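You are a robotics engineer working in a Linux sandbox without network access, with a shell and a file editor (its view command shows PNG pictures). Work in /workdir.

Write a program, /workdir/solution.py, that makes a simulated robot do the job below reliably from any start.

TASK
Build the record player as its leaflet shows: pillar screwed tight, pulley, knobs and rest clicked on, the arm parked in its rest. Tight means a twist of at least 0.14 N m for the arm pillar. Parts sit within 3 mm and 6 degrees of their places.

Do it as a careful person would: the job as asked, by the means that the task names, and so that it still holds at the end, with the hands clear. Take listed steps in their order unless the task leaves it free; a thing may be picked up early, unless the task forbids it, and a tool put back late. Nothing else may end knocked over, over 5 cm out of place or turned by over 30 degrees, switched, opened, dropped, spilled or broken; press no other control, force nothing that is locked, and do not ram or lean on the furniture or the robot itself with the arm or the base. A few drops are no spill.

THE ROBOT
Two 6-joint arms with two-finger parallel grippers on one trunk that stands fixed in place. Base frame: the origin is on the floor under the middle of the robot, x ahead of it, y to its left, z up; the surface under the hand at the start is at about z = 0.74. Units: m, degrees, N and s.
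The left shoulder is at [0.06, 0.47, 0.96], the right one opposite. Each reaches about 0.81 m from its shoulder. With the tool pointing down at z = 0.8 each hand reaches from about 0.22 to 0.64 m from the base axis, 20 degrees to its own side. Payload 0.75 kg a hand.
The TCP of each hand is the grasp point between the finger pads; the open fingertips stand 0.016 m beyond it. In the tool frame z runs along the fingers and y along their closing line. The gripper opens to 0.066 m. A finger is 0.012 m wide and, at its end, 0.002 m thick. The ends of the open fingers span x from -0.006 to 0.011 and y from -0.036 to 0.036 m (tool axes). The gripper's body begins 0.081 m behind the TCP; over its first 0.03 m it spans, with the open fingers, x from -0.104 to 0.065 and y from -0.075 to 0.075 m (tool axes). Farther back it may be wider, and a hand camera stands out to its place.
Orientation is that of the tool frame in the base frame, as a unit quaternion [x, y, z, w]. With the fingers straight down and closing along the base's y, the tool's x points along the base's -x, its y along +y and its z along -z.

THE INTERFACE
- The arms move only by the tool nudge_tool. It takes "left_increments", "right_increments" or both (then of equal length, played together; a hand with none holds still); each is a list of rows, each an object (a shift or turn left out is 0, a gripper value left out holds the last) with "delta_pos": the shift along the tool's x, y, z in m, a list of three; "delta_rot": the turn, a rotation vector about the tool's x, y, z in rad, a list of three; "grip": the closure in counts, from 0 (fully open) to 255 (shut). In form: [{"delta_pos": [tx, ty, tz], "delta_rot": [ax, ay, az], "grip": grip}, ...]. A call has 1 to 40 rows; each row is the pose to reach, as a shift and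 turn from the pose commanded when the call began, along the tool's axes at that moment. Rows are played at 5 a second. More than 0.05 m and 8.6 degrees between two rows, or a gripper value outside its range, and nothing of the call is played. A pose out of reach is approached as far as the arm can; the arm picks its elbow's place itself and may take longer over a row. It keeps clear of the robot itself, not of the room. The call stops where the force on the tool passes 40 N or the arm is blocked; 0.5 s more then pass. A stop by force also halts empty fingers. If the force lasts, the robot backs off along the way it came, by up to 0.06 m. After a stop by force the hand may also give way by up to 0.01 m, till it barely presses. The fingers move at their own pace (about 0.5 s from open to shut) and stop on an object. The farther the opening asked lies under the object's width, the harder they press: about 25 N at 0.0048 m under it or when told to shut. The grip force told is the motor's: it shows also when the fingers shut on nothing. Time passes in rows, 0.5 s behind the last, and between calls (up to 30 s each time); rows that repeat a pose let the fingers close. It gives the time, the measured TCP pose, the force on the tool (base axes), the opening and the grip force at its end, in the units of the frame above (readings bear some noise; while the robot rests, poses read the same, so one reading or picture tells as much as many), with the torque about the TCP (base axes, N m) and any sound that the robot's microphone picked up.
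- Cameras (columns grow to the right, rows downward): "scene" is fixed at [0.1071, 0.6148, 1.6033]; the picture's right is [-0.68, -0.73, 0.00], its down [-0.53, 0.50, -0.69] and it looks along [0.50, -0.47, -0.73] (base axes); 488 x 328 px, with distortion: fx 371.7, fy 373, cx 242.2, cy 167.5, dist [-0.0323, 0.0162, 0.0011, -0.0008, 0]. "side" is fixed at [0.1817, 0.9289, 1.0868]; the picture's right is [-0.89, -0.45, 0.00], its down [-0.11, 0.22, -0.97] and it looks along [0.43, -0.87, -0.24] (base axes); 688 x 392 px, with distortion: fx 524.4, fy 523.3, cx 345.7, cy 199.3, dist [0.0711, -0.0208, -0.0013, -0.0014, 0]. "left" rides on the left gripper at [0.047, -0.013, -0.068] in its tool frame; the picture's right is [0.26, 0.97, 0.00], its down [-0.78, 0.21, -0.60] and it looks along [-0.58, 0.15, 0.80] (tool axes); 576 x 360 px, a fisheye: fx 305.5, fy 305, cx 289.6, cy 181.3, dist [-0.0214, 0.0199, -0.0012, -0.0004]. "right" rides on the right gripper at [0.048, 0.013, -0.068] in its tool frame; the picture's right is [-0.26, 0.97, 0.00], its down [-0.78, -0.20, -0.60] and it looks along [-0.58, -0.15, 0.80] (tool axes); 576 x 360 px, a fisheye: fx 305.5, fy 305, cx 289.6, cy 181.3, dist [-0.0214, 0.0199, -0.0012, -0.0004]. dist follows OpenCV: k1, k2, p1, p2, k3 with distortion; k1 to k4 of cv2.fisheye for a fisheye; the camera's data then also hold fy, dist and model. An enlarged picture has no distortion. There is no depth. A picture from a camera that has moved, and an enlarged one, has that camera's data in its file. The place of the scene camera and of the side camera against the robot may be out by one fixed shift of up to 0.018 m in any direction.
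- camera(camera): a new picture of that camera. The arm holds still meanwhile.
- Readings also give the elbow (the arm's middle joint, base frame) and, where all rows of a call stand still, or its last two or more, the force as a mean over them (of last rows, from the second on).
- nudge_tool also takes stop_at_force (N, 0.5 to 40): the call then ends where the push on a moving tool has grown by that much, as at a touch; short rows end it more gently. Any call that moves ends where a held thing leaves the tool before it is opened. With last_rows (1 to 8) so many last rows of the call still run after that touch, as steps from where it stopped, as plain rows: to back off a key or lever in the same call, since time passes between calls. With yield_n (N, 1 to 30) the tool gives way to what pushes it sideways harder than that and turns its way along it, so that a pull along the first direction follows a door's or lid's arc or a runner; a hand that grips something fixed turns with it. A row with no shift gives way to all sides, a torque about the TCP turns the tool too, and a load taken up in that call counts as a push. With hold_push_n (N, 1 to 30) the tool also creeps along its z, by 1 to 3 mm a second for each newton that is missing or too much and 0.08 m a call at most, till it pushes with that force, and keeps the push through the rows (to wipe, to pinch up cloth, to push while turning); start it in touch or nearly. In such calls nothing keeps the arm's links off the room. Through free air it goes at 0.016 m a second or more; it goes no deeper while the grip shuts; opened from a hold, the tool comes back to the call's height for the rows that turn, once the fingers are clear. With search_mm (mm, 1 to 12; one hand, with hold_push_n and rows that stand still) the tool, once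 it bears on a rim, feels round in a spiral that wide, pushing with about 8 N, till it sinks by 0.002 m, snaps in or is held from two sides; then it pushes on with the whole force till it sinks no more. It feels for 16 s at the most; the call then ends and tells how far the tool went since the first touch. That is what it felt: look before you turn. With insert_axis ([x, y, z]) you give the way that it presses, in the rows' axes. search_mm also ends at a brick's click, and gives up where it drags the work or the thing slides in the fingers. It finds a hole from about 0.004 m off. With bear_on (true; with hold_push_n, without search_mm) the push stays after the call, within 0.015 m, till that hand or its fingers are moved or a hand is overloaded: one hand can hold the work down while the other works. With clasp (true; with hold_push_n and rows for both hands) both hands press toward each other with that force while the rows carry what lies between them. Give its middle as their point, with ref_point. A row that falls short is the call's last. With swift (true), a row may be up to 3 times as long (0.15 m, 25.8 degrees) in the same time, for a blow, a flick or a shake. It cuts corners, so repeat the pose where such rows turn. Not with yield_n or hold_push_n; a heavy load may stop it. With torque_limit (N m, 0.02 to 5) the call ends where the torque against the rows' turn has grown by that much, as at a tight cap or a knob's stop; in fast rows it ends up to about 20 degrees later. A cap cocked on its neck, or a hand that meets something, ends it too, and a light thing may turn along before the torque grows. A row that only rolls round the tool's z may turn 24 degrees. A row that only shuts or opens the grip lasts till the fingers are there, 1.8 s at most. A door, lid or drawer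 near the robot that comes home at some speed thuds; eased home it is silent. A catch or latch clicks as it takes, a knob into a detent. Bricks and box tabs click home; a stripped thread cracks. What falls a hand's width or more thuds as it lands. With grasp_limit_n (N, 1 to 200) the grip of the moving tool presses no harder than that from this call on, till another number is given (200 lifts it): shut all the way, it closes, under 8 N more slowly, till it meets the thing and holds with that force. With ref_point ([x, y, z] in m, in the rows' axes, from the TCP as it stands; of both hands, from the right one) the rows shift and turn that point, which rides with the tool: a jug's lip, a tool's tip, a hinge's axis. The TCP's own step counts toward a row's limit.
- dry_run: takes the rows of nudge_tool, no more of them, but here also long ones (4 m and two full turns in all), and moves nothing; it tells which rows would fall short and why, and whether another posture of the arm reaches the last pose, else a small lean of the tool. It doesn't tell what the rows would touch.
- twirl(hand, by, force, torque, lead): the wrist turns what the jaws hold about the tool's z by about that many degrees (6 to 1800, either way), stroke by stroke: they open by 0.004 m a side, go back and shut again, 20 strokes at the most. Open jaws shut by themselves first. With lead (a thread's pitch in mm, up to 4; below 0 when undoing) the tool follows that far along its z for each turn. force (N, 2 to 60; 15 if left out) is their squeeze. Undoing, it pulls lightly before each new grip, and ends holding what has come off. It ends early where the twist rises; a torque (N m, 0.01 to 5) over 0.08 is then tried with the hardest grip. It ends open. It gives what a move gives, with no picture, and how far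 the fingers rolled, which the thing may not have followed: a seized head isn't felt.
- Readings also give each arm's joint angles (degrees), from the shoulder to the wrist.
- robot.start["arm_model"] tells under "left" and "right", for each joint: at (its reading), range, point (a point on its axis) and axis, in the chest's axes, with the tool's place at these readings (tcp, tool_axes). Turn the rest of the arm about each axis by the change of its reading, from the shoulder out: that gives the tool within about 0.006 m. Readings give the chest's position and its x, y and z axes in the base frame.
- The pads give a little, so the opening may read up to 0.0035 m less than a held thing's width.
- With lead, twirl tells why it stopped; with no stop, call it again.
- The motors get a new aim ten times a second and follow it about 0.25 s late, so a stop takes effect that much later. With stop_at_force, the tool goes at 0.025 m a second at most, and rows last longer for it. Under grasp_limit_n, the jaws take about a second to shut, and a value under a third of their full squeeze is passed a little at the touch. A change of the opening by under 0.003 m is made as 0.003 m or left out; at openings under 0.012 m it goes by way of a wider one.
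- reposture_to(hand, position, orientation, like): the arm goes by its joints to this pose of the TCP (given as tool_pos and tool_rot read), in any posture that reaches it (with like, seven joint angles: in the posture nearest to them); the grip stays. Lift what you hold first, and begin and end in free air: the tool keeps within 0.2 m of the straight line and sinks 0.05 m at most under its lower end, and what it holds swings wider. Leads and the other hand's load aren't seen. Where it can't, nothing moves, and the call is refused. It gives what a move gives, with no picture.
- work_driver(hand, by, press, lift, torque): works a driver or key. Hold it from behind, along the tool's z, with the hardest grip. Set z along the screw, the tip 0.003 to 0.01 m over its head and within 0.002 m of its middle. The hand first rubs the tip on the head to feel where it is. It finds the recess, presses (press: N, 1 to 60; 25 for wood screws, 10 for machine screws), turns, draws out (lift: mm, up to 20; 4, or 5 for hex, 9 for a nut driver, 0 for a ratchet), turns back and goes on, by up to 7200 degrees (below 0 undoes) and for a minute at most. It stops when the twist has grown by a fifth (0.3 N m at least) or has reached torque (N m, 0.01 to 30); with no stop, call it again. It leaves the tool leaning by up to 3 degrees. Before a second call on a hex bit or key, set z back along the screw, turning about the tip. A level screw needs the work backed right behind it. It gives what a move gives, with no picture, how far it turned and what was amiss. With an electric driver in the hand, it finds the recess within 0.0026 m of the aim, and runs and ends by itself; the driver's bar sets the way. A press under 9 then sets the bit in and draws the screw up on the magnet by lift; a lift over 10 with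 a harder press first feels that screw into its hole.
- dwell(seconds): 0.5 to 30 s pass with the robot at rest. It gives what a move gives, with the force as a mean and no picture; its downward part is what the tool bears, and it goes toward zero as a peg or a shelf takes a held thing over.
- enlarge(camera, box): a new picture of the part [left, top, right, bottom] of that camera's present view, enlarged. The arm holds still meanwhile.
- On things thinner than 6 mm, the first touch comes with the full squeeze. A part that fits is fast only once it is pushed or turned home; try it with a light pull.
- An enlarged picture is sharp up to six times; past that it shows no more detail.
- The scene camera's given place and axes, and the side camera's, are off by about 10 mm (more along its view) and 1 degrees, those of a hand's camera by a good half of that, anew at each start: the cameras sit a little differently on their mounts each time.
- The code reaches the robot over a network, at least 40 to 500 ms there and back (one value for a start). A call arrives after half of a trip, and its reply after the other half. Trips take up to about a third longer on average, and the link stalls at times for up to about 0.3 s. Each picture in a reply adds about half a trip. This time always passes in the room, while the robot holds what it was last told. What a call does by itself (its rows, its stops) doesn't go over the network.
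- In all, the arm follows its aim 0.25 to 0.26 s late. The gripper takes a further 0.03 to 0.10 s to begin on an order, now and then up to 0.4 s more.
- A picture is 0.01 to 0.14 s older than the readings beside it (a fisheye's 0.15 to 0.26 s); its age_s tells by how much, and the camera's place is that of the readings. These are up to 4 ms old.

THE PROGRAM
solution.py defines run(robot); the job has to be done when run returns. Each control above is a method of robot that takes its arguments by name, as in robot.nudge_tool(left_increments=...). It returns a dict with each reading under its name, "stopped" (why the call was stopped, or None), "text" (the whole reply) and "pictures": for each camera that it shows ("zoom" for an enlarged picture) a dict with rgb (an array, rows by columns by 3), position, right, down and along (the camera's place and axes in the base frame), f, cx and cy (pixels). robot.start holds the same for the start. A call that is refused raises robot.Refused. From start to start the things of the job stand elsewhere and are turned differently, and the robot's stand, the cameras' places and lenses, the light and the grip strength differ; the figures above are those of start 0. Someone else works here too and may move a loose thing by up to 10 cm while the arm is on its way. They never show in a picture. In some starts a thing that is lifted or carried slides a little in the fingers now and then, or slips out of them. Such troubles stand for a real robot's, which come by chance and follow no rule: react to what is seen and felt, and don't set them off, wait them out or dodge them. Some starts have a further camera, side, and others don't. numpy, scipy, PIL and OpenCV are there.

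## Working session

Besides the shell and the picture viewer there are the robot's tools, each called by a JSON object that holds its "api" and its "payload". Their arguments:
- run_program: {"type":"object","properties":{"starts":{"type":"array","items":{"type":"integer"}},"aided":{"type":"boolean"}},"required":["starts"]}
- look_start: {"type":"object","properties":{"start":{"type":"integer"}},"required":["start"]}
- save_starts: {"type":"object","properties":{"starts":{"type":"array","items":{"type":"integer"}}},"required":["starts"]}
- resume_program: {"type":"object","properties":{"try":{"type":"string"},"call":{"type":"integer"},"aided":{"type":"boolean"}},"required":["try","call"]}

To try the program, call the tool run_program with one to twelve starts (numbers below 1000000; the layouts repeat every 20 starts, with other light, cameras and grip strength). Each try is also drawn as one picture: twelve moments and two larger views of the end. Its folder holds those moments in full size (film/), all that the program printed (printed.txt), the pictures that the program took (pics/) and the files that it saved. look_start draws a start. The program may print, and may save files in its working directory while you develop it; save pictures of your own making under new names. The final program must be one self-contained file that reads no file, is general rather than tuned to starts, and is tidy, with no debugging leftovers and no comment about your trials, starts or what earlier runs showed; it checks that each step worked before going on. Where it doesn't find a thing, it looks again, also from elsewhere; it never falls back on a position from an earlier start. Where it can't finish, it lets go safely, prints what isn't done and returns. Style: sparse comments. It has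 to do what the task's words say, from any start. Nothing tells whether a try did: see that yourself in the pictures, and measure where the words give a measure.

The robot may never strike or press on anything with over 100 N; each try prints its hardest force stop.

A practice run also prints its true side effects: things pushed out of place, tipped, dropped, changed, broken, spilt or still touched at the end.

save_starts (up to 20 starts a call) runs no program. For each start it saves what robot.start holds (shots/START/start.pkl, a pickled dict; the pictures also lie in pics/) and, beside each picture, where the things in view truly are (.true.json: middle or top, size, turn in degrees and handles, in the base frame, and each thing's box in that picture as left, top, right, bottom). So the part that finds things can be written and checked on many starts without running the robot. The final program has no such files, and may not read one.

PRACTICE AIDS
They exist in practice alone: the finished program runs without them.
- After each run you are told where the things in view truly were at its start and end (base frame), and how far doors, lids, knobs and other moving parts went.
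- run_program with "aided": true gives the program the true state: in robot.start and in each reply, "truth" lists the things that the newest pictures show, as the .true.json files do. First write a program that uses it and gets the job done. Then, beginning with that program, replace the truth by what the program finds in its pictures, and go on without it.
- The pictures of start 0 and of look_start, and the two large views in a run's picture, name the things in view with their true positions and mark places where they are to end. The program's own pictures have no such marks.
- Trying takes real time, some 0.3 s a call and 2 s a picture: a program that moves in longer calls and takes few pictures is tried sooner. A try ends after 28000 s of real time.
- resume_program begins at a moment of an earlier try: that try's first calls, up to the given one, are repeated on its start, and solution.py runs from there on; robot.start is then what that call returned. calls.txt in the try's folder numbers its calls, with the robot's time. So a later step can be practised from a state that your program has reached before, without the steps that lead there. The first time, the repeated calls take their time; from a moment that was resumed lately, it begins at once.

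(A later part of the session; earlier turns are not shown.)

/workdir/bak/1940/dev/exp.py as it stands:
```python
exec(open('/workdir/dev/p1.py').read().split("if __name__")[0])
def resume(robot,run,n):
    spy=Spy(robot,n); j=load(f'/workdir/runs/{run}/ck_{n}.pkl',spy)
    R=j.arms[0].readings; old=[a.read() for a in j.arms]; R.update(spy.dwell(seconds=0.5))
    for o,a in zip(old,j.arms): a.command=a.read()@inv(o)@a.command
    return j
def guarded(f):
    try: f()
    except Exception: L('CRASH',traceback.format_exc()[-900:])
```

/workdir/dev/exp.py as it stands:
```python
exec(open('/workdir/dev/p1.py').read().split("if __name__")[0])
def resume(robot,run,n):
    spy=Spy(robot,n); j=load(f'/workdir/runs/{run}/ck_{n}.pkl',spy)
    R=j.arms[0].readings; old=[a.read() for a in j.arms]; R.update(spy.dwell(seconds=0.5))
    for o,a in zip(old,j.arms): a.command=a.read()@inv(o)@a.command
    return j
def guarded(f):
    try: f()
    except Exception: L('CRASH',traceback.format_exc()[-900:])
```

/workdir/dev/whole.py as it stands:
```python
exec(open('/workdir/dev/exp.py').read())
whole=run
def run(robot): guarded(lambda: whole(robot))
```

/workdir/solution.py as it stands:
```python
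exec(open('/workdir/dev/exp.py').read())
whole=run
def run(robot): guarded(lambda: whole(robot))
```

```bash
cd /workdir && ls && ls runs | tail -20 && cat build.py && cat dev/wrapper.py && wc -l src/*.py solution.py
```

```text
bak
build.py
dev
lg.sh
mont.py
pics
runs
seg.sh
shots
sm.sh
solution.py
src
start0
tab.py
033_start195
033_start196
034_start181
034_start184
034_start185
034_start186
034_start187
034_start188
034_start189
034_start191
035_start192
035_start193
035_start197
035_start198
035_start199
035_start212
035_start217
035_start219
036_start185
037_start212
"""python build.py [dev] : write solution.py"""
import glob,re,sys,shutil
if 'dev' in sys.argv: shutil.copy('dev/whole.py','solution.py'); sys.exit()
parts=[]
for f in sorted(glob.glob('src/[a-m]_*.py')):
    s=''.join(l for l in open(f) if not l.rstrip().endswith('#dbg'))
    parts.append(s.strip('\n'))
s='\n\n\n'.join(parts)+'\n'
s=s.replace('    finish(builder)\n\n\ndef finish(builder):\n','')
s=re.sub(r'\n\n\n+(    (def |@))',r'\n\n\1',s); s=re.sub(r'\n{4,}','\n\n\n',s)
sys.path.insert(0,'dev'); import wrapper
s=wrapper.wrap(open('src/header.txt').read()+s)
compile(s,'solution.py','exec'); open('solution.py','w').write(s); print(len(s.splitlines()),'lines')
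"""Wrap long lines without changing the syntax tree."""
import io,re,tokenize,ast,textwrap
LIMIT=120
def marks(s):
    """per line: tokens with (string, start col, end col, stack of open bracket cols before the token)"""
    out={}; stack=[]
    for t in tokenize.generate_tokens(io.StringIO(s).readline):
        if t.type in (tokenize.NEWLINE,tokenize.NL,tokenize.INDENT,tokenize.DEDENT,tokenize.ENDMARKER): continue
        if t.string in ')]}' and t.type==tokenize.OP: stack=stack[:-1]
        out.setdefault(t.start[0]-1,[]).append((t.string,t.start[1],t.end[1],tuple(stack)))
        if t.string in '([{' and t.type==tokenize.OP: stack=stack+[t.start[1]]
    return out
FEE={'for':0,'if':0.6,'else':0.7,'or':0.3,'and':0.4,'+':1.2,'-':1.3,'&':1.2,'<':1.1,'>':1.1,'*':2,'/':2,'@':2.2}
def split(line,toks):
    ind=len(line)-len(line.lstrip()); best=None
    def offer(cost,a,b,pad):
        nonlocal best
        over=max(0,len(a)-LIMIT)*5+max(0,pad+len(b)-LIMIT)*0.08+2*(pad+len(b)>LIMIT)
        c=cost+over+0.012*abs(len(a)-max(pad+len(b),0.75*LIMIT))+2*(len(b)<14)
        if len(a.strip())>8 and pad+len(b)<len(line) and (best is None or c<best[0]): best=(c,[a,' '*pad+b])
    head=re.match(r'\s*(return |[\w.\[\], :]+? [-+*]?= )',line) if not toks[0][3] else None
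    ends=line.rstrip().endswith(':') or toks[-1][3] or toks[-1][0] in ',([{'
    for k in range(1,len(toks)):
        s,a,b,st=toks[k]; prev=toks[k-1]
        spaced=line[a-1]==' '
        fee=0.8 if prev[0]==',' else FEE.get(s) if spaced and line[b:b+1]==' ' else None
        if fee is None or not spaced: continue
        if st: offer(fee+2.5*(len(st)-max(1,len(toks[0][3]))),line[:a].rstrip(),line[a:],st[-1]+1)
        elif head and not ends and a>head.end(): offer(fee-0.6,line[:head.end()]+'('+line[head.end():a].rstrip(),line[a:]+')',head.end()+1)
def wrap(s):
    tree=ast.dump(ast.parse(s)); skip=set()
    while True:
        lines=s.split('\n'); M=marks(s)
        todo=[i for i,l in enumerate(lines) if len(l)>LIMIT and l not in skip]
        if not todo: break
        for i in reversed(todo):
            if i not in M or M[i][0][0].startswith('"""'): skip.add(lines[i]); continue
            new=split(lines[i],M[i])
            if new: lines[i:i+1]=new
            else: skip.add(lines[i])
        s='\n'.join(lines)
    assert ast.dump(ast.parse(s))==tree
    def doc(m):
        if max(map(len,m[0].split('\n')))<=LIMIT: return m[0]
        return '\n'.join(textwrap.wrap(' '.join(m[0].split()),LIMIT,initial_indent=m[1],subsequent_indent=m[1]))
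    return re.sub(r'^( +)""".*?"""$',doc,s,flags=re.S|re.M)
    88 src/a_geom.py
   372 src/b_vision.py
   175 src/c_shapes.py
   251 src/d_arm.py
   122 src/e_room.py
    81 src/f_calib.py
   132 src/g_parts.py
   164 src/h_bench.py
   243 src/i_eyes.py
   114 src/j_hands.py
   228 src/k_fit.py
   168 src/l_haul.py
    95 src/m_job.py
     3 solution.py
  2236 total
```

```bash
cd /workdir && sed -i 's/^LIMIT=120/LIMIT=130/' dev/wrapper.py && python build.py && sed -n 1,660p solution.py
```

```text
2301 lines
"""Build the record player: pulley, idler wheel, knobs, platter, pillar, rest, tone arm, weight and head.

Both arms are calibrated on the plinth. Each part is found by its shape and paint, measured from close by,
regrasped where need be, and felt into its place; the plinth is drawn nearer where a place is out of reach.
"""
import collections
import copy
import functools
import itertools

import cv2
import numpy as np
from scipy.optimize import least_squares
from scipy.spatial import ConvexHull
from scipy.spatial.transform import Rotation

MM = 0.001
EX, EY, EZ = np.eye(3)
AXES = np.vstack([np.eye(3), -np.eye(3)])
inv = np.linalg.inv
norm = np.linalg.norm


def unit(v):
    v = np.asarray(v, float)
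    return v / (norm(v, axis=-1, keepdims=True) + 1e-12)


def rot(vec):
    return cv2.Rodrigues(np.asarray(vec, float))[0]


def rotvec(R):
    return Rotation.from_matrix(R).as_rotvec()


def turn(axis, degrees):
    return rot(np.asarray(axis, float) * np.radians(degrees))


def frame(R=None, p=(0, 0, 0)):
    M = np.eye(4)
    if R is not None:
        M[:3, :3] = R
    M[:3, 3] = p
    return M


def apply(M, points):
    return np.asarray(points) @ M[:3, :3].T + M[:3, 3]


def shifted(M, d):
    return frame(M[:3, :3], M[:3, 3] + d)


def about(point, R):
    """The turn R about a point."""
    return frame(R, point - R @ point)


def angle(a, b):
    return np.degrees(np.arccos(np.clip(unit(a) @ unit(b), -1, 1)))


def heading(v):
    return np.degrees(np.arctan2(v[1], v[0]))


def swing(a, b):
    """The shortest rotation that takes direction a to direction b."""
    return rot(unit(np.cross(a, b)) * np.radians(angle(a, b)))


def apart(A, B):
    """Distance in m and angle in degrees between two poses."""
    c = (np.trace(A[:3, :3].T @ B[:3, :3]) - 1) / 2
    return norm(A[:3, 3] - B[:3, 3]), np.degrees(np.arccos(np.clip(c, -1, 1)))


def step(M, x):
    """Pose M shifted by x[:3] and turned by x[3:], both along its own axes."""
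    return M @ frame(rot(x[3:6]), x[:3])


def offset(A, B):
    """Pose B as a shift and turn from pose A, along A's axes."""
    D = inv(A) @ B
    return np.r_[D[:3, 3], rotvec(D[:3, :3])]


# Colours as seen from the board's green: log red/green, log blue/green, and their scatter.
HUES = {"green": (0, 0, 0.07), "wood": (0.42, -0.12, 0.07), "cream": (0.33, -0.01, 0.04), "grey": (0.26, 0.14, 0.07),
        "brown": (0.47, 0.08, 0.05), "red": (1.15, 0, 0.22), "brass": (0.45, -0.85, 0.22)}


class View:
    """A picture with its lens and the camera's pose."""

    def __init__(self, picture, pose=None):
        self.rgb = np.asarray(picture["rgb"])
        self.focal = np.array([picture["f"], picture.get("fy", picture["f"])], float)
        self.centre = np.array([picture["cx"], picture["cy"]], float)
        self.model = picture.get("model")
        self.dist = np.array(picture.get("dist", [0] * 5), float)
        u, _, v = np.linalg.svd(np.array([picture[k] for k in ("right", "down", "along")], float).T)
        self.told = frame(u @ v, picture["position"])
        self.pose = self.told if pose is None else pose
        self.blockers, self.green, self._paints = [], None, None

    def pixel(self, X):
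        xy = X[..., :2]
        k = self.dist
        if self.model == "fisheye":
            r = norm(xy, axis=-1, keepdims=True) + 1e-12
            t = np.arctan2(r, X[..., 2:])
            xy = xy / r * t * np.polyval([k[3], k[2], k[1], k[0], 1], t * t)
        else:
            xy = xy / np.maximum(X[..., 2:], 1e-4)
            if self.model:
                r2 = np.minimum((xy * xy).sum(-1, keepdims=True), 2)
                xy = xy * (1 + r2 * (k[0] + r2 * k[1]))
        return xy * self.focal + self.centre

    def project(self, points):
        return self.pixel((np.asarray(points) - self.pose[:3, 3]) @ self.pose[:3, :3])

    def ray(self, uv):
        """The line of sight through a pixel of a picture without distortion."""
        return self.pose[:3, :3] @ unit(np.r_[(uv - self.centre) / self.focal, 1])

    def inside(self, uv, margin=2):
        h, w = self.rgb.shape[:2]
        return (uv[..., 0] > margin) & (uv[..., 0] < w - 1 - margin) & (uv[..., 1] > margin) & (uv[..., 1] < h - 1 - margin)

    @functools.lru_cache(14)
    def tones(self, blur):
        r, g, b = cv2.split(np.log(cv2.GaussianBlur(self.rgb.astype(np.float32), (0, 0), 0.6) + 20))
        return cv2.GaussianBlur(np.dstack([0.5 * (r + g + b), 1.3 * (r - g), 1.3 * (b - g)]), (0, 0), np.sqrt(blur ** 2 - 0.36))

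    @functools.lru_cache(3)
    def grain(self, blur):
        """The direction of the edges near each pixel, as a vector at twice their angle."""
        gy, gx = np.gradient(self.tones(1.0), axis=(0, 1))
        xx, yy, xy = (gx * gx).sum(2), (gy * gy).sum(2), (gx * gy).sum(2)
        field = np.dstack([xx - yy, 2 * xy]) / (xx + yy + 0.04 ** 2)[..., None]
        return cv2.GaussianBlur(field, (0, 0), blur) * np.hypot(1, blur / 1.6)

    def hues(self):
        """For each pixel: the logs of red over green, of blue over green, and of green."""
        r, g, b = cv2.split(np.log(cv2.GaussianBlur(self.rgb.astype(np.float32), (0, 0), 1) + 4))
        return np.dstack([r - g, b - g, g])

    def paints(self):
        """For each paint, how much each pixel shows it (0 to 255); "open" is where nothing known is in the way."""
        if self._paints is None:
            hues = self.hues() - self.green.astype(np.float32)
            odds = {name: np.exp(-((hues[..., 0] - a) ** 2 + (hues[..., 1] - b) ** 2) / (2 * s * s)) / s
                    for name, (a, b, s) in HUES.items()}
            total = sum(odds.values()) + 1e-3
            maps = {name: odd / total for name, odd in odds.items()}
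            dark, glare = np.clip(-(hues[..., 2] + 0.15) / 0.4, 0, 1), np.clip((self.rgb[..., 0] - np.float32(205)) / 25, 0, 1)
            maps.update(cream=maps["cream"] + maps["grey"] * glare, black=maps["grey"] * dark,
                        pale=maps["grey"] * (1 - dark), open=np.ones_like(dark))
            self._paints = {name: np.uint8(255 * m) for name, m in maps.items()}
            self.block(self.blockers)
        return self._paints

    def block(self, blockers):
        """Note things (solid, pose, margin) that hide what lies behind them."""
        if blockers is not self.blockers:
            self.blockers = self.blockers + blockers
        if self._paints is not None:
            free = self._paints["open"].copy()
            for solid, pose, _ in blockers:
                corners = apply(inv(self.pose) @ pose, solid.corners)
                ahead, behind = corners[corners[:, 2] > 0.01, None], corners[corners[:, 2] <= 0.01]
                if solid.paint not in ("brown", "cream") and len(ahead):
                    cuts = ahead + (behind - ahead) * (ahead[..., 2:] - 0.01) / (ahead - behind)[..., 2:]
                    outline = cv2.convexHull(self.pixel(np.vstack([ahead[:, 0], cuts.reshape(-1, 3)])).clip(-3e4,
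                                                                                                            3e4).astype(np.int32))
                    cv2.fillConvexPoly(free, outline, 0)
                    cv2.polylines(free, [outline], True, 0, 3 if solid.paint else 13)
            self._paints = {name: m & free for name, m in self._paints.items()}

    def only(self, paint):
        """The same view with nothing but one paint in it."""
        view = copy.copy(self)
        view.rgb = np.dstack([20 + self.paints()[paint] // 6] * 3)
        return view


def sample(image, uv, border=cv2.BORDER_REPLICATE):
    flat = uv.reshape(len(uv), -1, 2).astype(np.float32)
    out = cv2.remap(image, flat[..., 0], flat[..., 1], cv2.INTER_LINEAR, borderMode=border)
    return out.reshape(uv.shape[:-1] + image.shape[2:])


class Solid:
    """A convex body."""

    def __init__(self, corners, paint=None):
        hull = ConvexHull(corners)
        self.corners = np.asarray(corners)[hull.vertices]
        self.planes = hull.equations[np.unique(np.round(hull.equations, 5), axis=0, return_index=True)[1]]
        self.paint = paint

    def hides(self, eye, points, grow=-0.12 * MM):
        n, d = self.planes[:, :3], self.planes[:, 3] - grow
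        start, slope = n @ eye + d, (points - eye) @ n.T
        t = -start / np.where(np.abs(slope) < 1e-12, 1e-12, slope)
        enter = np.where(slope < 0, t, 0).max(1)
        return np.maximum(enter, 0) < np.where(slope >= 0, t, 1).min(1).clip(max=1)

    def gap(self, points):
        return (points @ self.planes[:, :3].T + self.planes[:, 3]).max(-1)


class Shape:
    """A rigid thing as convex solids and the edges that show on it; built in mm."""

    def __init__(self, pitch=1.5):
        self.pitch = pitch
        self.solids, self.limbs = [], []
        self.points, self.tangents = np.zeros((0, 3)), np.zeros((0, 3))
        self.facing = np.zeros((0, 3))

    def _edge(self, points, tangents, at, facing=(0, 0, 0)):
        at = np.eye(4) if at is None else at
        self.points = np.vstack([self.points, apply(at, points) * MM])
        self.tangents = np.vstack([self.tangents, tangents @ at[:3, :3].T])
        self.facing = np.vstack([self.facing, np.broadcast_to(facing, points.shape) @ at[:3, :3].T])

    def line(self, a, b, at=None, pitch=None, facing=(0, 0, 0)):
        a, b = np.array(a, float), np.array(b, float)
        n = max(2, int(norm(b - a) / (pitch or self.pitch) + 0.37))
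        t = (np.arange(n)[:, None] + 0.5) / n
        self._edge(a + t * (b - a), np.tile(unit(b - a), (n, 1)), at, facing)

    def outline(self, corners, at=None, pitch=None):
        for a, b in zip(corners, np.roll(corners, 1, 0)):
            self.line(a, b, at, pitch)

    def ring(self, r, z, at=None, facing=0, pitch=None):
        n = max(14, int(2 * np.pi * r / (pitch or self.pitch)))
        a = (np.arange(n) + 0.5) * 2 * np.pi / n
        c, s = np.cos(a), np.sin(a)
        self._edge(np.c_[r * c, r * s, z + 0 * a], np.c_[-s, c, 0 * a], at, (0, 0, facing))

    def lathe(self, profile, paint, at=None, rings=None, pitch=None):
        """A convex body of revolution through the (radius, height) points."""
        at = np.eye(4) if at is None else at
        a = np.arange(24) * np.pi / 12
        self.solids.append(Solid(apply(at, np.vstack([np.c_[r * np.cos(a), r * np.sin(a), z + 0 * a] for r, z in profile])) * MM,
                                 paint))
        for i in range(len(profile)) if rings is None else rings:
            self.ring(*profile[i], at, pitch=pitch)
        for (r0, z0), (r1, z1) in zip(profile, profile[1:]):
            n = int(abs(z1 - z0) / (pitch or self.pitch) + 0.37)
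            if n > 1:
                t = (np.arange(n) + 0.5) / n
                self.limbs.append((frame(at[:3, :3], at[:3, 3] * MM), (r0 + t * (r1 - r0)) * MM, (z0 + t * (z1 - z0)) * MM))

    def block(self, x, y, z, paint, at=None, edges=True, pitch=None):
        corners = np.array(list(itertools.product(x, y, z)), float)
        self.solids.append(Solid(apply(np.eye(4) if at is None else at, corners) * MM, paint))
        for i, j in itertools.combinations(range(8), 2):
            if edges and i ^ j in (1, 2, 4):
                self.line(corners[i], corners[j], at, pitch)

    def add(self, other, pose):
        """Join another shape, placed at a pose in m."""
        R = pose[:3, :3]
        self.points = np.vstack([self.points, apply(pose, other.points)])
        self.tangents = np.vstack([self.tangents, other.tangents @ R.T])
        self.facing = np.vstack([self.facing, other.facing @ R.T])
        self.solids += [Solid(apply(pose, s.corners), s.paint) for s in other.solids]
        self.limbs += [(pose @ at, r, z) for at, r, z in other.limbs]
        return self

    def around(self, point, radius):
        """The same thing with only its edges near a point."""
        s, keep = copy.copy(self), norm(self.points - point, axis=1) < radius
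        s.points, s.tangents, s.facing = self.points[keep], self.tangents[keep], self.facing[keep]
        s.limbs = [(at, r[k], z[k]) for at, r, z in self.limbs
                   for k in [norm(apply(at, np.outer(z, EZ)) - point, axis=1) < radius]]
        return s

    @property
    def corners(self):
        return np.vstack([s.corners for s in self.solids])

    def layers(self, eyes):
        """For each eye, the solids from back to front."""
        rank = np.zeros((len(eyes), len(self.solids)))
        for (i, a), (j, b) in itertools.permutations(enumerate(self.solids), 2):
            gaps = (b.corners @ a.planes[:, :3].T + a.planes[:, 3]).min(0)
            if gaps.max() > -MM:
                parting = a.planes[gaps.argmax()]
                rank[:, [i, j]] += np.outer(np.sign(eyes @ parting[:3] + parting[3]), (-1, 1))
        return [[self.solids[k] for k in order] for order in rank.argsort(1)]

    def edges(self, eye):
        """Edge samples and their tangents for an eye at this place, and which of them face it."""
        points, tangents = [self.points], [self.tangents]
        for at, r, z in self.limbs:
            e = (eye - at[:3, 3]) @ at[:3, :3]
            half = np.arccos(np.clip(r / (np.hypot(e[0], e[1]) + 1e-9), 0, 1))
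            for a in (np.arctan2(e[1], e[0]) + half, np.arctan2(e[1], e[0]) - half):
                points.append(apply(at, np.c_[r * np.cos(a), r * np.sin(a), z]))
                tangents.append(np.where(half[:, None] > 0, at[:3, 2], 0))
        points = np.vstack(points)
        front = np.ones(len(points), bool)
        front[:len(self.points)] = ((eye - self.points) * self.facing).sum(1) >= 0
        return points, np.vstack(tangents), front


def visible_edges(view, shape, pose):
    """Indices, places, pixels and picture normals of the edge samples that show in a view."""
    to_camera = inv(view.pose) @ pose
    eye = inv(to_camera)[:3, 3]
    points, tangents, front = shape.edges(eye)
    X = apply(to_camera, points)
    uv = view.pixel(X)
    keep = np.flatnonzero(front & view.inside(uv, 3) & (X[:, 2] > 0.01)
                          & (norm(np.cross(unit(points - eye), tangents), axis=1) > 0.15))
    for solid in shape.solids:
        keep = keep[~solid.hides(eye, points[keep])]
    for solid, place, grow in view.blockers:
        to_solid = inv(place) @ pose
        keep = keep[~solid.hides(apply(to_solid, eye), apply(to_solid, points[keep]), grow)]
    along = unit(view.pixel(apply(to_camera, points[keep] + 1e-5 * tangents[keep])) - uv[keep])
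    return keep, points[keep], uv[keep], np.c_[-along[:, 1], along[:, 0]]


def find_edges(view, uv, normals, reach, first=False):
    """For each sample, the offset along its normal to the likeliest (or first) picture edge, and that edge's strength."""
    stride = max(0.5, reach / 12)
    offsets = np.arange(-reach * 1.6, reach * 1.6 + 1e-6, stride)
    image = view.tones(0.8 if reach < 9 else 1.6 if reach < 20 else 3.0)
    sideways = np.c_[normals[:, 1], -normals[:, 0]][:, None] * max(1.5, reach / 6)
    spots = uv[:, None] + offsets[None, :, None] * normals[:, None]
    slope = np.gradient(sum(sample(image, spots + k * sideways) for k in (-1, 0, 1)) / 3, axis=1)
    strength = norm(slope, axis=2) / stride * (1 if reach < 9 else 1.5 if reach < 20 else 2.4)
    a, b, c = strength[:, :-2], strength[:, 1:-1], strength[:, 2:]
    merit = ((b >= a) & (b > c)) * b ** 2 / (b ** 2 + 0.05 ** 2)
    merit *= np.exp(-5 * (np.cumsum(merit ** 2, axis=1) - merit ** 2) if first else -(offsets[1:-1] / reach) ** 2)
    rows, best = np.arange(len(uv)), merit.argmax(1)
    a, b, c = a[rows, best], b[rows, best], c[rows, best]
    fine = np.clip(0.5 * (a - c) / np.minimum(a - 2 * b + c, -1e-9), -0.5, 0.5)
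    return offsets[1:-1][best] + fine * stride, (merit.max(1) > 0) * b ** 2 / (b ** 2 + 0.035 ** 2)


def edge_jacobian(view, pose, points, uv, normals):
    to_camera = inv(view.pose) @ pose
    X = apply(to_camera, points)
    shift = np.stack([((view.pixel(X + 1e-6 * axis) - uv) * normals).sum(1) / 1e-6 for axis in to_camera[:3, :3].T], 1)
    return np.c_[shift, np.cross(points, shift)]


def scan(view, shape, pose, shifts, blur):
    """How well the shape's edges lie on the picture's, for each of many shifts of its pose."""
    _, points, _, n = visible_edges(view, shape, pose)
    if len(points) < 8:
        return np.zeros(len(shifts))
    every = max(1, len(points) // 90)
    points, n = points[::every], n[::every]
    found = sample(view.grain(blur), view.project(apply(pose, points)[None] + shifts[:, None]), cv2.BORDER_CONSTANT)
    return (found * np.c_[n[:, 0] ** 2 - n[:, 1] ** 2, 2 * n[:, 0] * n[:, 1]]).sum(2).mean(1)


def grid(reach, pitch, axes=(EX, EY)):
    ticks = np.arange(-round(reach / pitch), round(reach / pitch) + 1) * pitch
    return np.array(list(itertools.product(ticks, repeat=len(axes)))) @ np.array(axes)


def refine(views, shape, pose, reaches=(9, 6, 4, 3, 2), doubt=(0.05, 20), first=False, anchor=None):
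    """Fit a shape's edges to the pictures', straying from the anchor by about doubt (m, degrees). Gives the pose and the share of
    edges met. Each of several pictures may slip a little, as the arm's readings are not exact."""
    anchor, slips = pose if anchor is None else anchor, np.zeros((len(views), 2))
    scales = np.array([view.focal[0] / norm(pose[:3, 3] - view.pose[:3, 3]) for view in views])
    prior = np.r_[np.broadcast_to(doubt[0], 3), np.radians(np.broadcast_to(doubt[1], 3)),
                  np.repeat(scales, 2) * (0.6 * MM if len(views) > 1 else 1e-6)] ** -2.0
    for reach in reaches:
        found = []
        for k, view in enumerate(views):
            _, points, uv, normals = visible_edges(view, shape, pose)
            if len(points):
                grain = 0.1 * MM * view.focal[0] / norm(apply(pose, points) - view.pose[:3, 3], axis=1)
                worth = min(1, 40 / len(points)) / (grain ** 2 + (0.25 * reach) ** 2)
                J = np.c_[edge_jacobian(view, pose, points, uv, normals), np.kron(np.eye(len(views))[k], normals)]
                found.append((*find_edges(view, uv + slips[k], normals, reach, first), worth, J))
        if not found:
            return pose, 0.0
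        offsets, strength, worth, J = (np.concatenate(x) for x in zip(*found))
        x, pull = np.zeros(len(prior)), prior * np.r_[offset(pose, anchor), -slips.ravel()]
        for _ in range(5):
            weights = strength * worth / (1 + ((offsets - J @ x) / (0.35 * reach)) ** 2) ** 2
            x = np.linalg.solve(J.T @ (J * weights[:, None]) + np.diag(prior), J.T @ (weights * offsets) + pull)
        pose, slips = step(pose, x), slips + x[6:].reshape(-1, 2)
    return pose, float(np.mean(strength * np.exp(-((offsets - J @ x) / max(1, reach / 2)) ** 2 / 2)))


def search(view, shape, pose, doubt):
    """The pose shifted across the line of sight to where the shape shows best."""
    ray = pose[:3, 3] - view.pose[:3, 3]
    across = swing(view.pose[:3, 2], ray) @ view.pose[:3, :2]
    pixel = norm(ray) / view.focal[0]
    blur = 3 if doubt / pixel < 70 else 6
    shifts = grid(doubt, blur * pixel, across.T)
    score = scan(view, shape, pose, shifts, blur) * (1 - 0.15 * (norm(shifts, axis=1) / doubt) ** 2)
    return shifted(pose, shifts[score.argmax()])


def crossing(views, points, fallback, doubt):
    """The point nearest the lines of sight to these points, kept within about a doubt of the fallback."""
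    across = [np.eye(3) - np.outer(ray, ray) for ray in (unit(p - view.pose[:3, 3]) for view, p in zip(views, points))]
    weight = (0.3 * MM / doubt) ** 2
    return np.linalg.solve(sum(across) + weight * np.eye(3), sum(Q @ p for Q, p in zip(across, points)) + weight * fallback)


def settle(views, shape, pose, doubt, degrees):
    """Fit a shape that is within 2 or 3 mm of its place. Gives the pose and the share of edges met."""
    pixel = np.mean([norm(pose[:3, 3] - view.pose[:3, 3]) / view.focal[0] for view in views])
    return refine(views, shape, pose, np.clip(np.array((2.6, 2.2, 1.8, 1.4, 1.1, 0.9, 0.7)) * MM / pixel,
                                              (5, 4.5, 4, 3, 3, 2.5, 2), 14), (doubt, degrees))


def track(views, shape, pose, point, doubt, degrees):
    """Find a shape again in close pictures, within a doubt of where a point of it is expected."""
    expected = apply(pose, point)
    seen = [apply(settle([view], shape, search(view, shape, pose, doubt), 0.002, degrees)[0], point) for view in views]
    fits = [settle(views, shape, start, doubt / 3, degrees)
            for start in (pose, shifted(pose, crossing(views, seen, expected, doubt / 3) - expected))]
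    return max(fits, key=lambda fit: fit[1] - 0.05 * (norm(apply(fit[0], point) - expected) / doubt) ** 2)


def on_level(eye, points, level):
    """Where the lines of sight through these points meet a level."""
    return eye + (points - eye) * (level - eye[2]) / (points[..., 2:] - eye[2])


def chart(view, paints, centre, half, cell):
    """The paints of a picture, laid on a level square round a point."""
    x, y = np.meshgrid(*[np.arange(-half, half + 1) * cell] * 2)
    uv = view.project(centre + np.dstack([x, y, 0 * x]))
    return {paint: sample(view.paints()[paint], uv, cv2.BORDER_CONSTANT) / np.float32(255) for paint in paints}


def match(view, shape, poses, centre, reach):
    """Slide each pose of a shape levelly to where its paints lie best on the picture's. Gives the overlaps and the shifts."""
    eye, corners = view.pose[:3, 3], shape.corners
    extent = np.abs(on_level(eye, corners @ np.swapaxes(poses[:, :3, :3], 1, 2) + poses[:, None, :3, 3], centre[2])
                    - centre).max()
    cell = np.sqrt(extent * 0.04 * MM)
    half, slide = int(extent / cell) + 5, int(reach / cell)
    own = list({solid.paint for solid in shape.solids})
    maps = chart(view, {"open", "grey", "red", "brass", *own}, centre, half + slide, cell)
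    busy = np.dstack([maps["open"], np.minimum(sum(maps[paint] for paint in maps if paint != "open"), 1)])
    scores, shifts = [], []
    for pose, solids in zip(poses, shape.layers(((eye - poses[:, None, :3, 3]) @ poses[:, :3, :3])[:, 0])):
        label = np.zeros((2 * half + 1,) * 2, np.uint8)
        for solid in solids:
            cells = (on_level(eye, apply(pose, solid.corners), centre[2]) - centre)[:, :2] / cell + half
            cv2.fillConvexPoly(label, cv2.convexHull(np.round(cells * 16).astype(np.int32)),
                               own.index(solid.paint) + 1, cv2.LINE_8, 4)
        inside = (label > 0).astype(np.float32)
        ring = cv2.dilate(inside, np.ones((9, 9))) - inside
        common = sum(cv2.matchTemplate(maps[paint], np.float32(label == k + 1), cv2.TM_CCORR) for k, paint in enumerate(own))
        overlap = 1.15 * common / (cv2.matchTemplate(busy, np.dstack([inside, ring]), cv2.TM_CCORR) + 0.15 * inside.sum())
        row, column = np.unravel_index(overlap.argmax(), overlap.shape)
        scores.append(overlap[row, column])
        shifts.append((cell * (column - slide), cell * (row - slide), 0))
    return np.array(scores), np.array(shifts)


ALONG_Y = frame(turn(EX, -90))
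MOTOR, IDLER_PIN, BEARING = (-71.0, 20.8), (-71.0, 46.6), (-39.8, 5.0)
KNOB_SHAFTS, STUD, PEG = [(-104.8, -75.8), (30.1, -75.8)], (80.3, 55.0), (80.3, -22.1)


def at(x, y, z=0):
    return frame(None, (x, y, z))


def rim(x, y, pitch):
    s = Shape(pitch)
    s.outline([(-x, y, 0), (x, y, 0), (x, -y, 0), (-x, -y, 0)])
    return s


def plinth_shape():
    s = Shape(0.9).add(rim(122, 92, 2.7), np.eye(4))

    def pin(place, r, foot, top, chamfer):
        s.lathe([(r, foot), (r, top - chamfer), (r - chamfer, top)], "pale", at(*place))

    s.block((-125, 125), (-95, 95), (-39, -1.5), "brown", edges=False)
    s.block((-122, 122), (-92, 92), (-1.5, 0), "cream", edges=False)
    s.lathe([(4.9, 0), (4.9, 1.9)], "black", at(*MOTOR))
    s.lathe([(6, 0), (6, 1.9)], "pale", at(*IDLER_PIN))
    s.lathe([(8.2, 0), (8.2, 3.45), (8.2, 16.3)], "brass", at(*BEARING))
    s.ring(6.3, 16.3, at(*BEARING))
    pin(MOTOR, 2, 1.9, 12.3, 0.7)
    pin(IDLER_PIN, 3, 1.9, 16.3, 0.8)
    for shaft in KNOB_SHAFTS:
        pin(shaft, 3, 0, 10.6, 0.8)
    pin(STUD, 4, 0, 10.2, 1)
    s.block((-2.55, 2.55), (-2.55, 2.55), (0, 8), "pale", at(*PEG))
    return s


def board_shape():
    """The green board with its holders: a block, a bar, a peg and two rails."""
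    s = Shape(1.5)
    s.block((-430, 430), (-165, 165), (-10, 0), "green", edges=False)
    for x, y, a, b, height in ((270, 76, 15, 15, 14), (270, 0, 14, 3.6, 19), (191, -30, 2.6, 2.6, 6),
                               (338, 31, 2, 12, 3), (362, 31, 2, 12, 3)):
        s.block((x - a, x + a), (y - b, y + b), (0, height), "wood")
    return s


def box_shape(x, y, z, paint=None):
    s = Shape()
    s.block(x, y, z, paint, edges=False)
    return s


def bored(s, r, height, top=None):
    s.ring(r, 0, facing=-1)
    s.ring(top or r, height, facing=1)
    return s


def pulley_shape():
    s = Shape(0.8)
    s.lathe([(6.5, 0), (6.92, 0.4), (6.92, 13.6), (6.5, 14)], "brass", rings=(1, 2))
    return bored(s, 3.02, 14)


def idler_shape():
    s = Shape(1.2)
    s.lathe([(17, 0.2), (17.75, 0.9), (17.75, 10.1), (17, 10.8)], "red", rings=(1, 2))
    s.lathe([(13.4, 0), (13.4, 0.2)], "pale", rings=(0,))
    s.lathe([(13.4, 10.8), (13.4, 11)], "pale", rings=(1,))
    return bored(s, 4.2, 11)


def knob_shape():
    s = Shape(1)
    s.lathe([(11, 0), (11, 10)], "pale")
    s.lathe([(10.95, 10), (10.95, 14.9), (9.45, 16.5)], "brass", rings=(1, 2))
    s.ring(4.2, 0, facing=-1)
    return s


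def platter_shape():
    s = Shape(4)
    s.lathe([(75.5, 0), (75.5, 21.2)], "pale")
    s.lathe([(72, 21.2), (72, 22.1)], "brown", rings=(1,))
    s.lathe([(19.1, 22.1), (19.1, 36.9), (16, 40.1)], "pale", pitch=1.5)
    return s


def pillar_shape():
    s = Shape(1)
    s.lathe([(13.5, 0), (13.5, 13.4)], "black")
    s.lathe([(11.05, 13.4), (11.05, 17.9), (11.05, 32)], "black", rings=(1, 2))
    return bored(s, 4.4, 32, 5.4)


def rest_shape():
    s = Shape(1)
    s.block((-6.75, 6.75), (-6.75, 6.75), (0, 8.9), "black")
    s.block((-6.75, 6.75), (-6.75, 6.75), (8.9, 36.8), "black")
    for side in (1, -1):
        s.block((side * 5.6, side * 6.9), (-7.2, 7.2), (36.8, 46), "black", edges=False)
        s.outline([(side * 6.8, y, z) for y, z in ((-7.2, 36.8), (7.2, 36.8), (7.2, 46), (-7.2, 46))])
    s.ring(3.3, 0, facing=-1)
    return s


def tone_arm_shape():
    s = Shape(1.5)
    axis = shifted(ALONG_Y, (0, 0, 9.2))
    s.lathe([(11, 0), (11, 18), (10.2, 18.8)], "grey", rings=(0, 1))
    s.lathe([(2.8, -12.2), (3.75, -11.2), (3.75, 0)], "grey", rings=(1, 2))
    s.lathe([(4, -106.4), (4, -10)], "grey", axis, (0,))
    s.lathe([(4, 10), (4, 38.6), (3, 39.6)], "grey", axis, (1,))
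    s.block((-2.7, 2.7), (-119.4, -106.4), (6.5, 11.9), "grey", pitch=1)
    return s


def weight_shape():
    s = Shape(1)
    s.lathe([(11.2, 0), (11.65, 0.4), (11.65, 17.6), (11.2, 18)], "brass", rings=(1, 2))
    return bored(s, 5.4, 18)


def head_shape():
    s = Shape(1)
    s.block((-8.9, 8.9), (-32, 0), (-7.15, 6.35), "red")
    s.block((-7.5, 7.5), (-29.2, -5.4), (-11.6, -7.15), "brass")
    s.outline([(-3.2, 0, -3.2), (3.2, 0, -3.2), (3.2, 0, 3.2), (-3.2, 0, 3.2)])
    for x in (-5, 5):
        s.ring(1.5, 6.75, at(x, -22.6), facing=1)
    return s


def finger_point(side, width, x, z, outer=False):
    return x, side * (width / MM / 2 + (1.75 + 0.425 * (16 - z) if outer else 0.096 * (16 - z))), z


def finger_edges(width):
    s = Shape(1.2)
    for side in (1, -1):
        def p(*where):
            return finger_point(side, width, *where)
        s.line(p(8.6, 16), p(-1.4, 16), pitch=0.8)
        s.line(p(8.6, 16), p(16.2, -24))
        s.line(p(-1.4, 16), p(-19, -34))
        s.line(p(8.6, 16, True), p(15.4, -20, True))
        s.line(p(2.4, -1.6), p(7, -25.6), pitch=2)
        s.line(p(2.4, -1.6), p(-8.2, -31.6), pitch=2)
    return s


def finger_solids(width):
    """Each finger as its tapering end and its root."""
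    solids = []
    for side in (1, -1):
        tip = [finger_point(side, width, x, 16, outer) for x in (8.6, -1.4) for outer in (False, True)]
        knee = [finger_point(side, width, x, -28, outer) for x in (17, -17) for outer in (False, True)]
        root = [(x, side * (width / MM / 2 + y), z) for x, z in ((26, -42), (26, -58), (-27, -56), (20, -81), (-20, -81))
                for y in (5, 24)]
        solids += [Solid(np.array(tip + knee) * MM), Solid(np.array(knee + root) * MM)]
    return solids


def finger_cloud(width):
    """Points on the two fingers' ends, close enough together to catch a pin."""
    points = [finger_point(side, width, x, z, outer) for side in (1, -1) for z in (16, 12, 8, 4, 0, -5, -10, -16)
              for outer in (False, True)
              for x in np.linspace(-1.4 - 0.353 * (16 - z), 8.6 + 0.19 * (16 - z), 4)]
    return np.array(points) * MM


def body_cloud(width):
    """Coarser points on the rest of the hand: finger roots, rail, cameras and wrist."""
    half = width / MM / 2
    roots = [(x, side * (half + y), z) for side in (1, -1) for z, xs,
             ys in ((-26, (-16, 0, 16), (4, 19)), (-40, (-21, 2, 25), (5, 23)), (-57, (-27, 0, 26), (7, 24)))
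             for x in xs for y in ys]
    boxes = [((-20, 0, 20), np.linspace(-75, 75, 11), (-81, -105)), ((38, 52, 66), (-25, -12, 0, 12, 25), (-72, -96)),
             ((-104, -85, -66, -45), (-30, -15, 0, 15, 30), (-95,)), ((-104,), (-30, 0, 30), (-115, -135)),
             ((-35, 0, 35), (-30, 0, 30), (-140, -180, -220))]
    return np.array(roots + [p for box in boxes for p in itertools.product(*box)], float) * MM


UPPER_ARM, FOREARM, HAND, ELBOW_SET = 0.30589, 0.29993, 0.19982, 11.31
```

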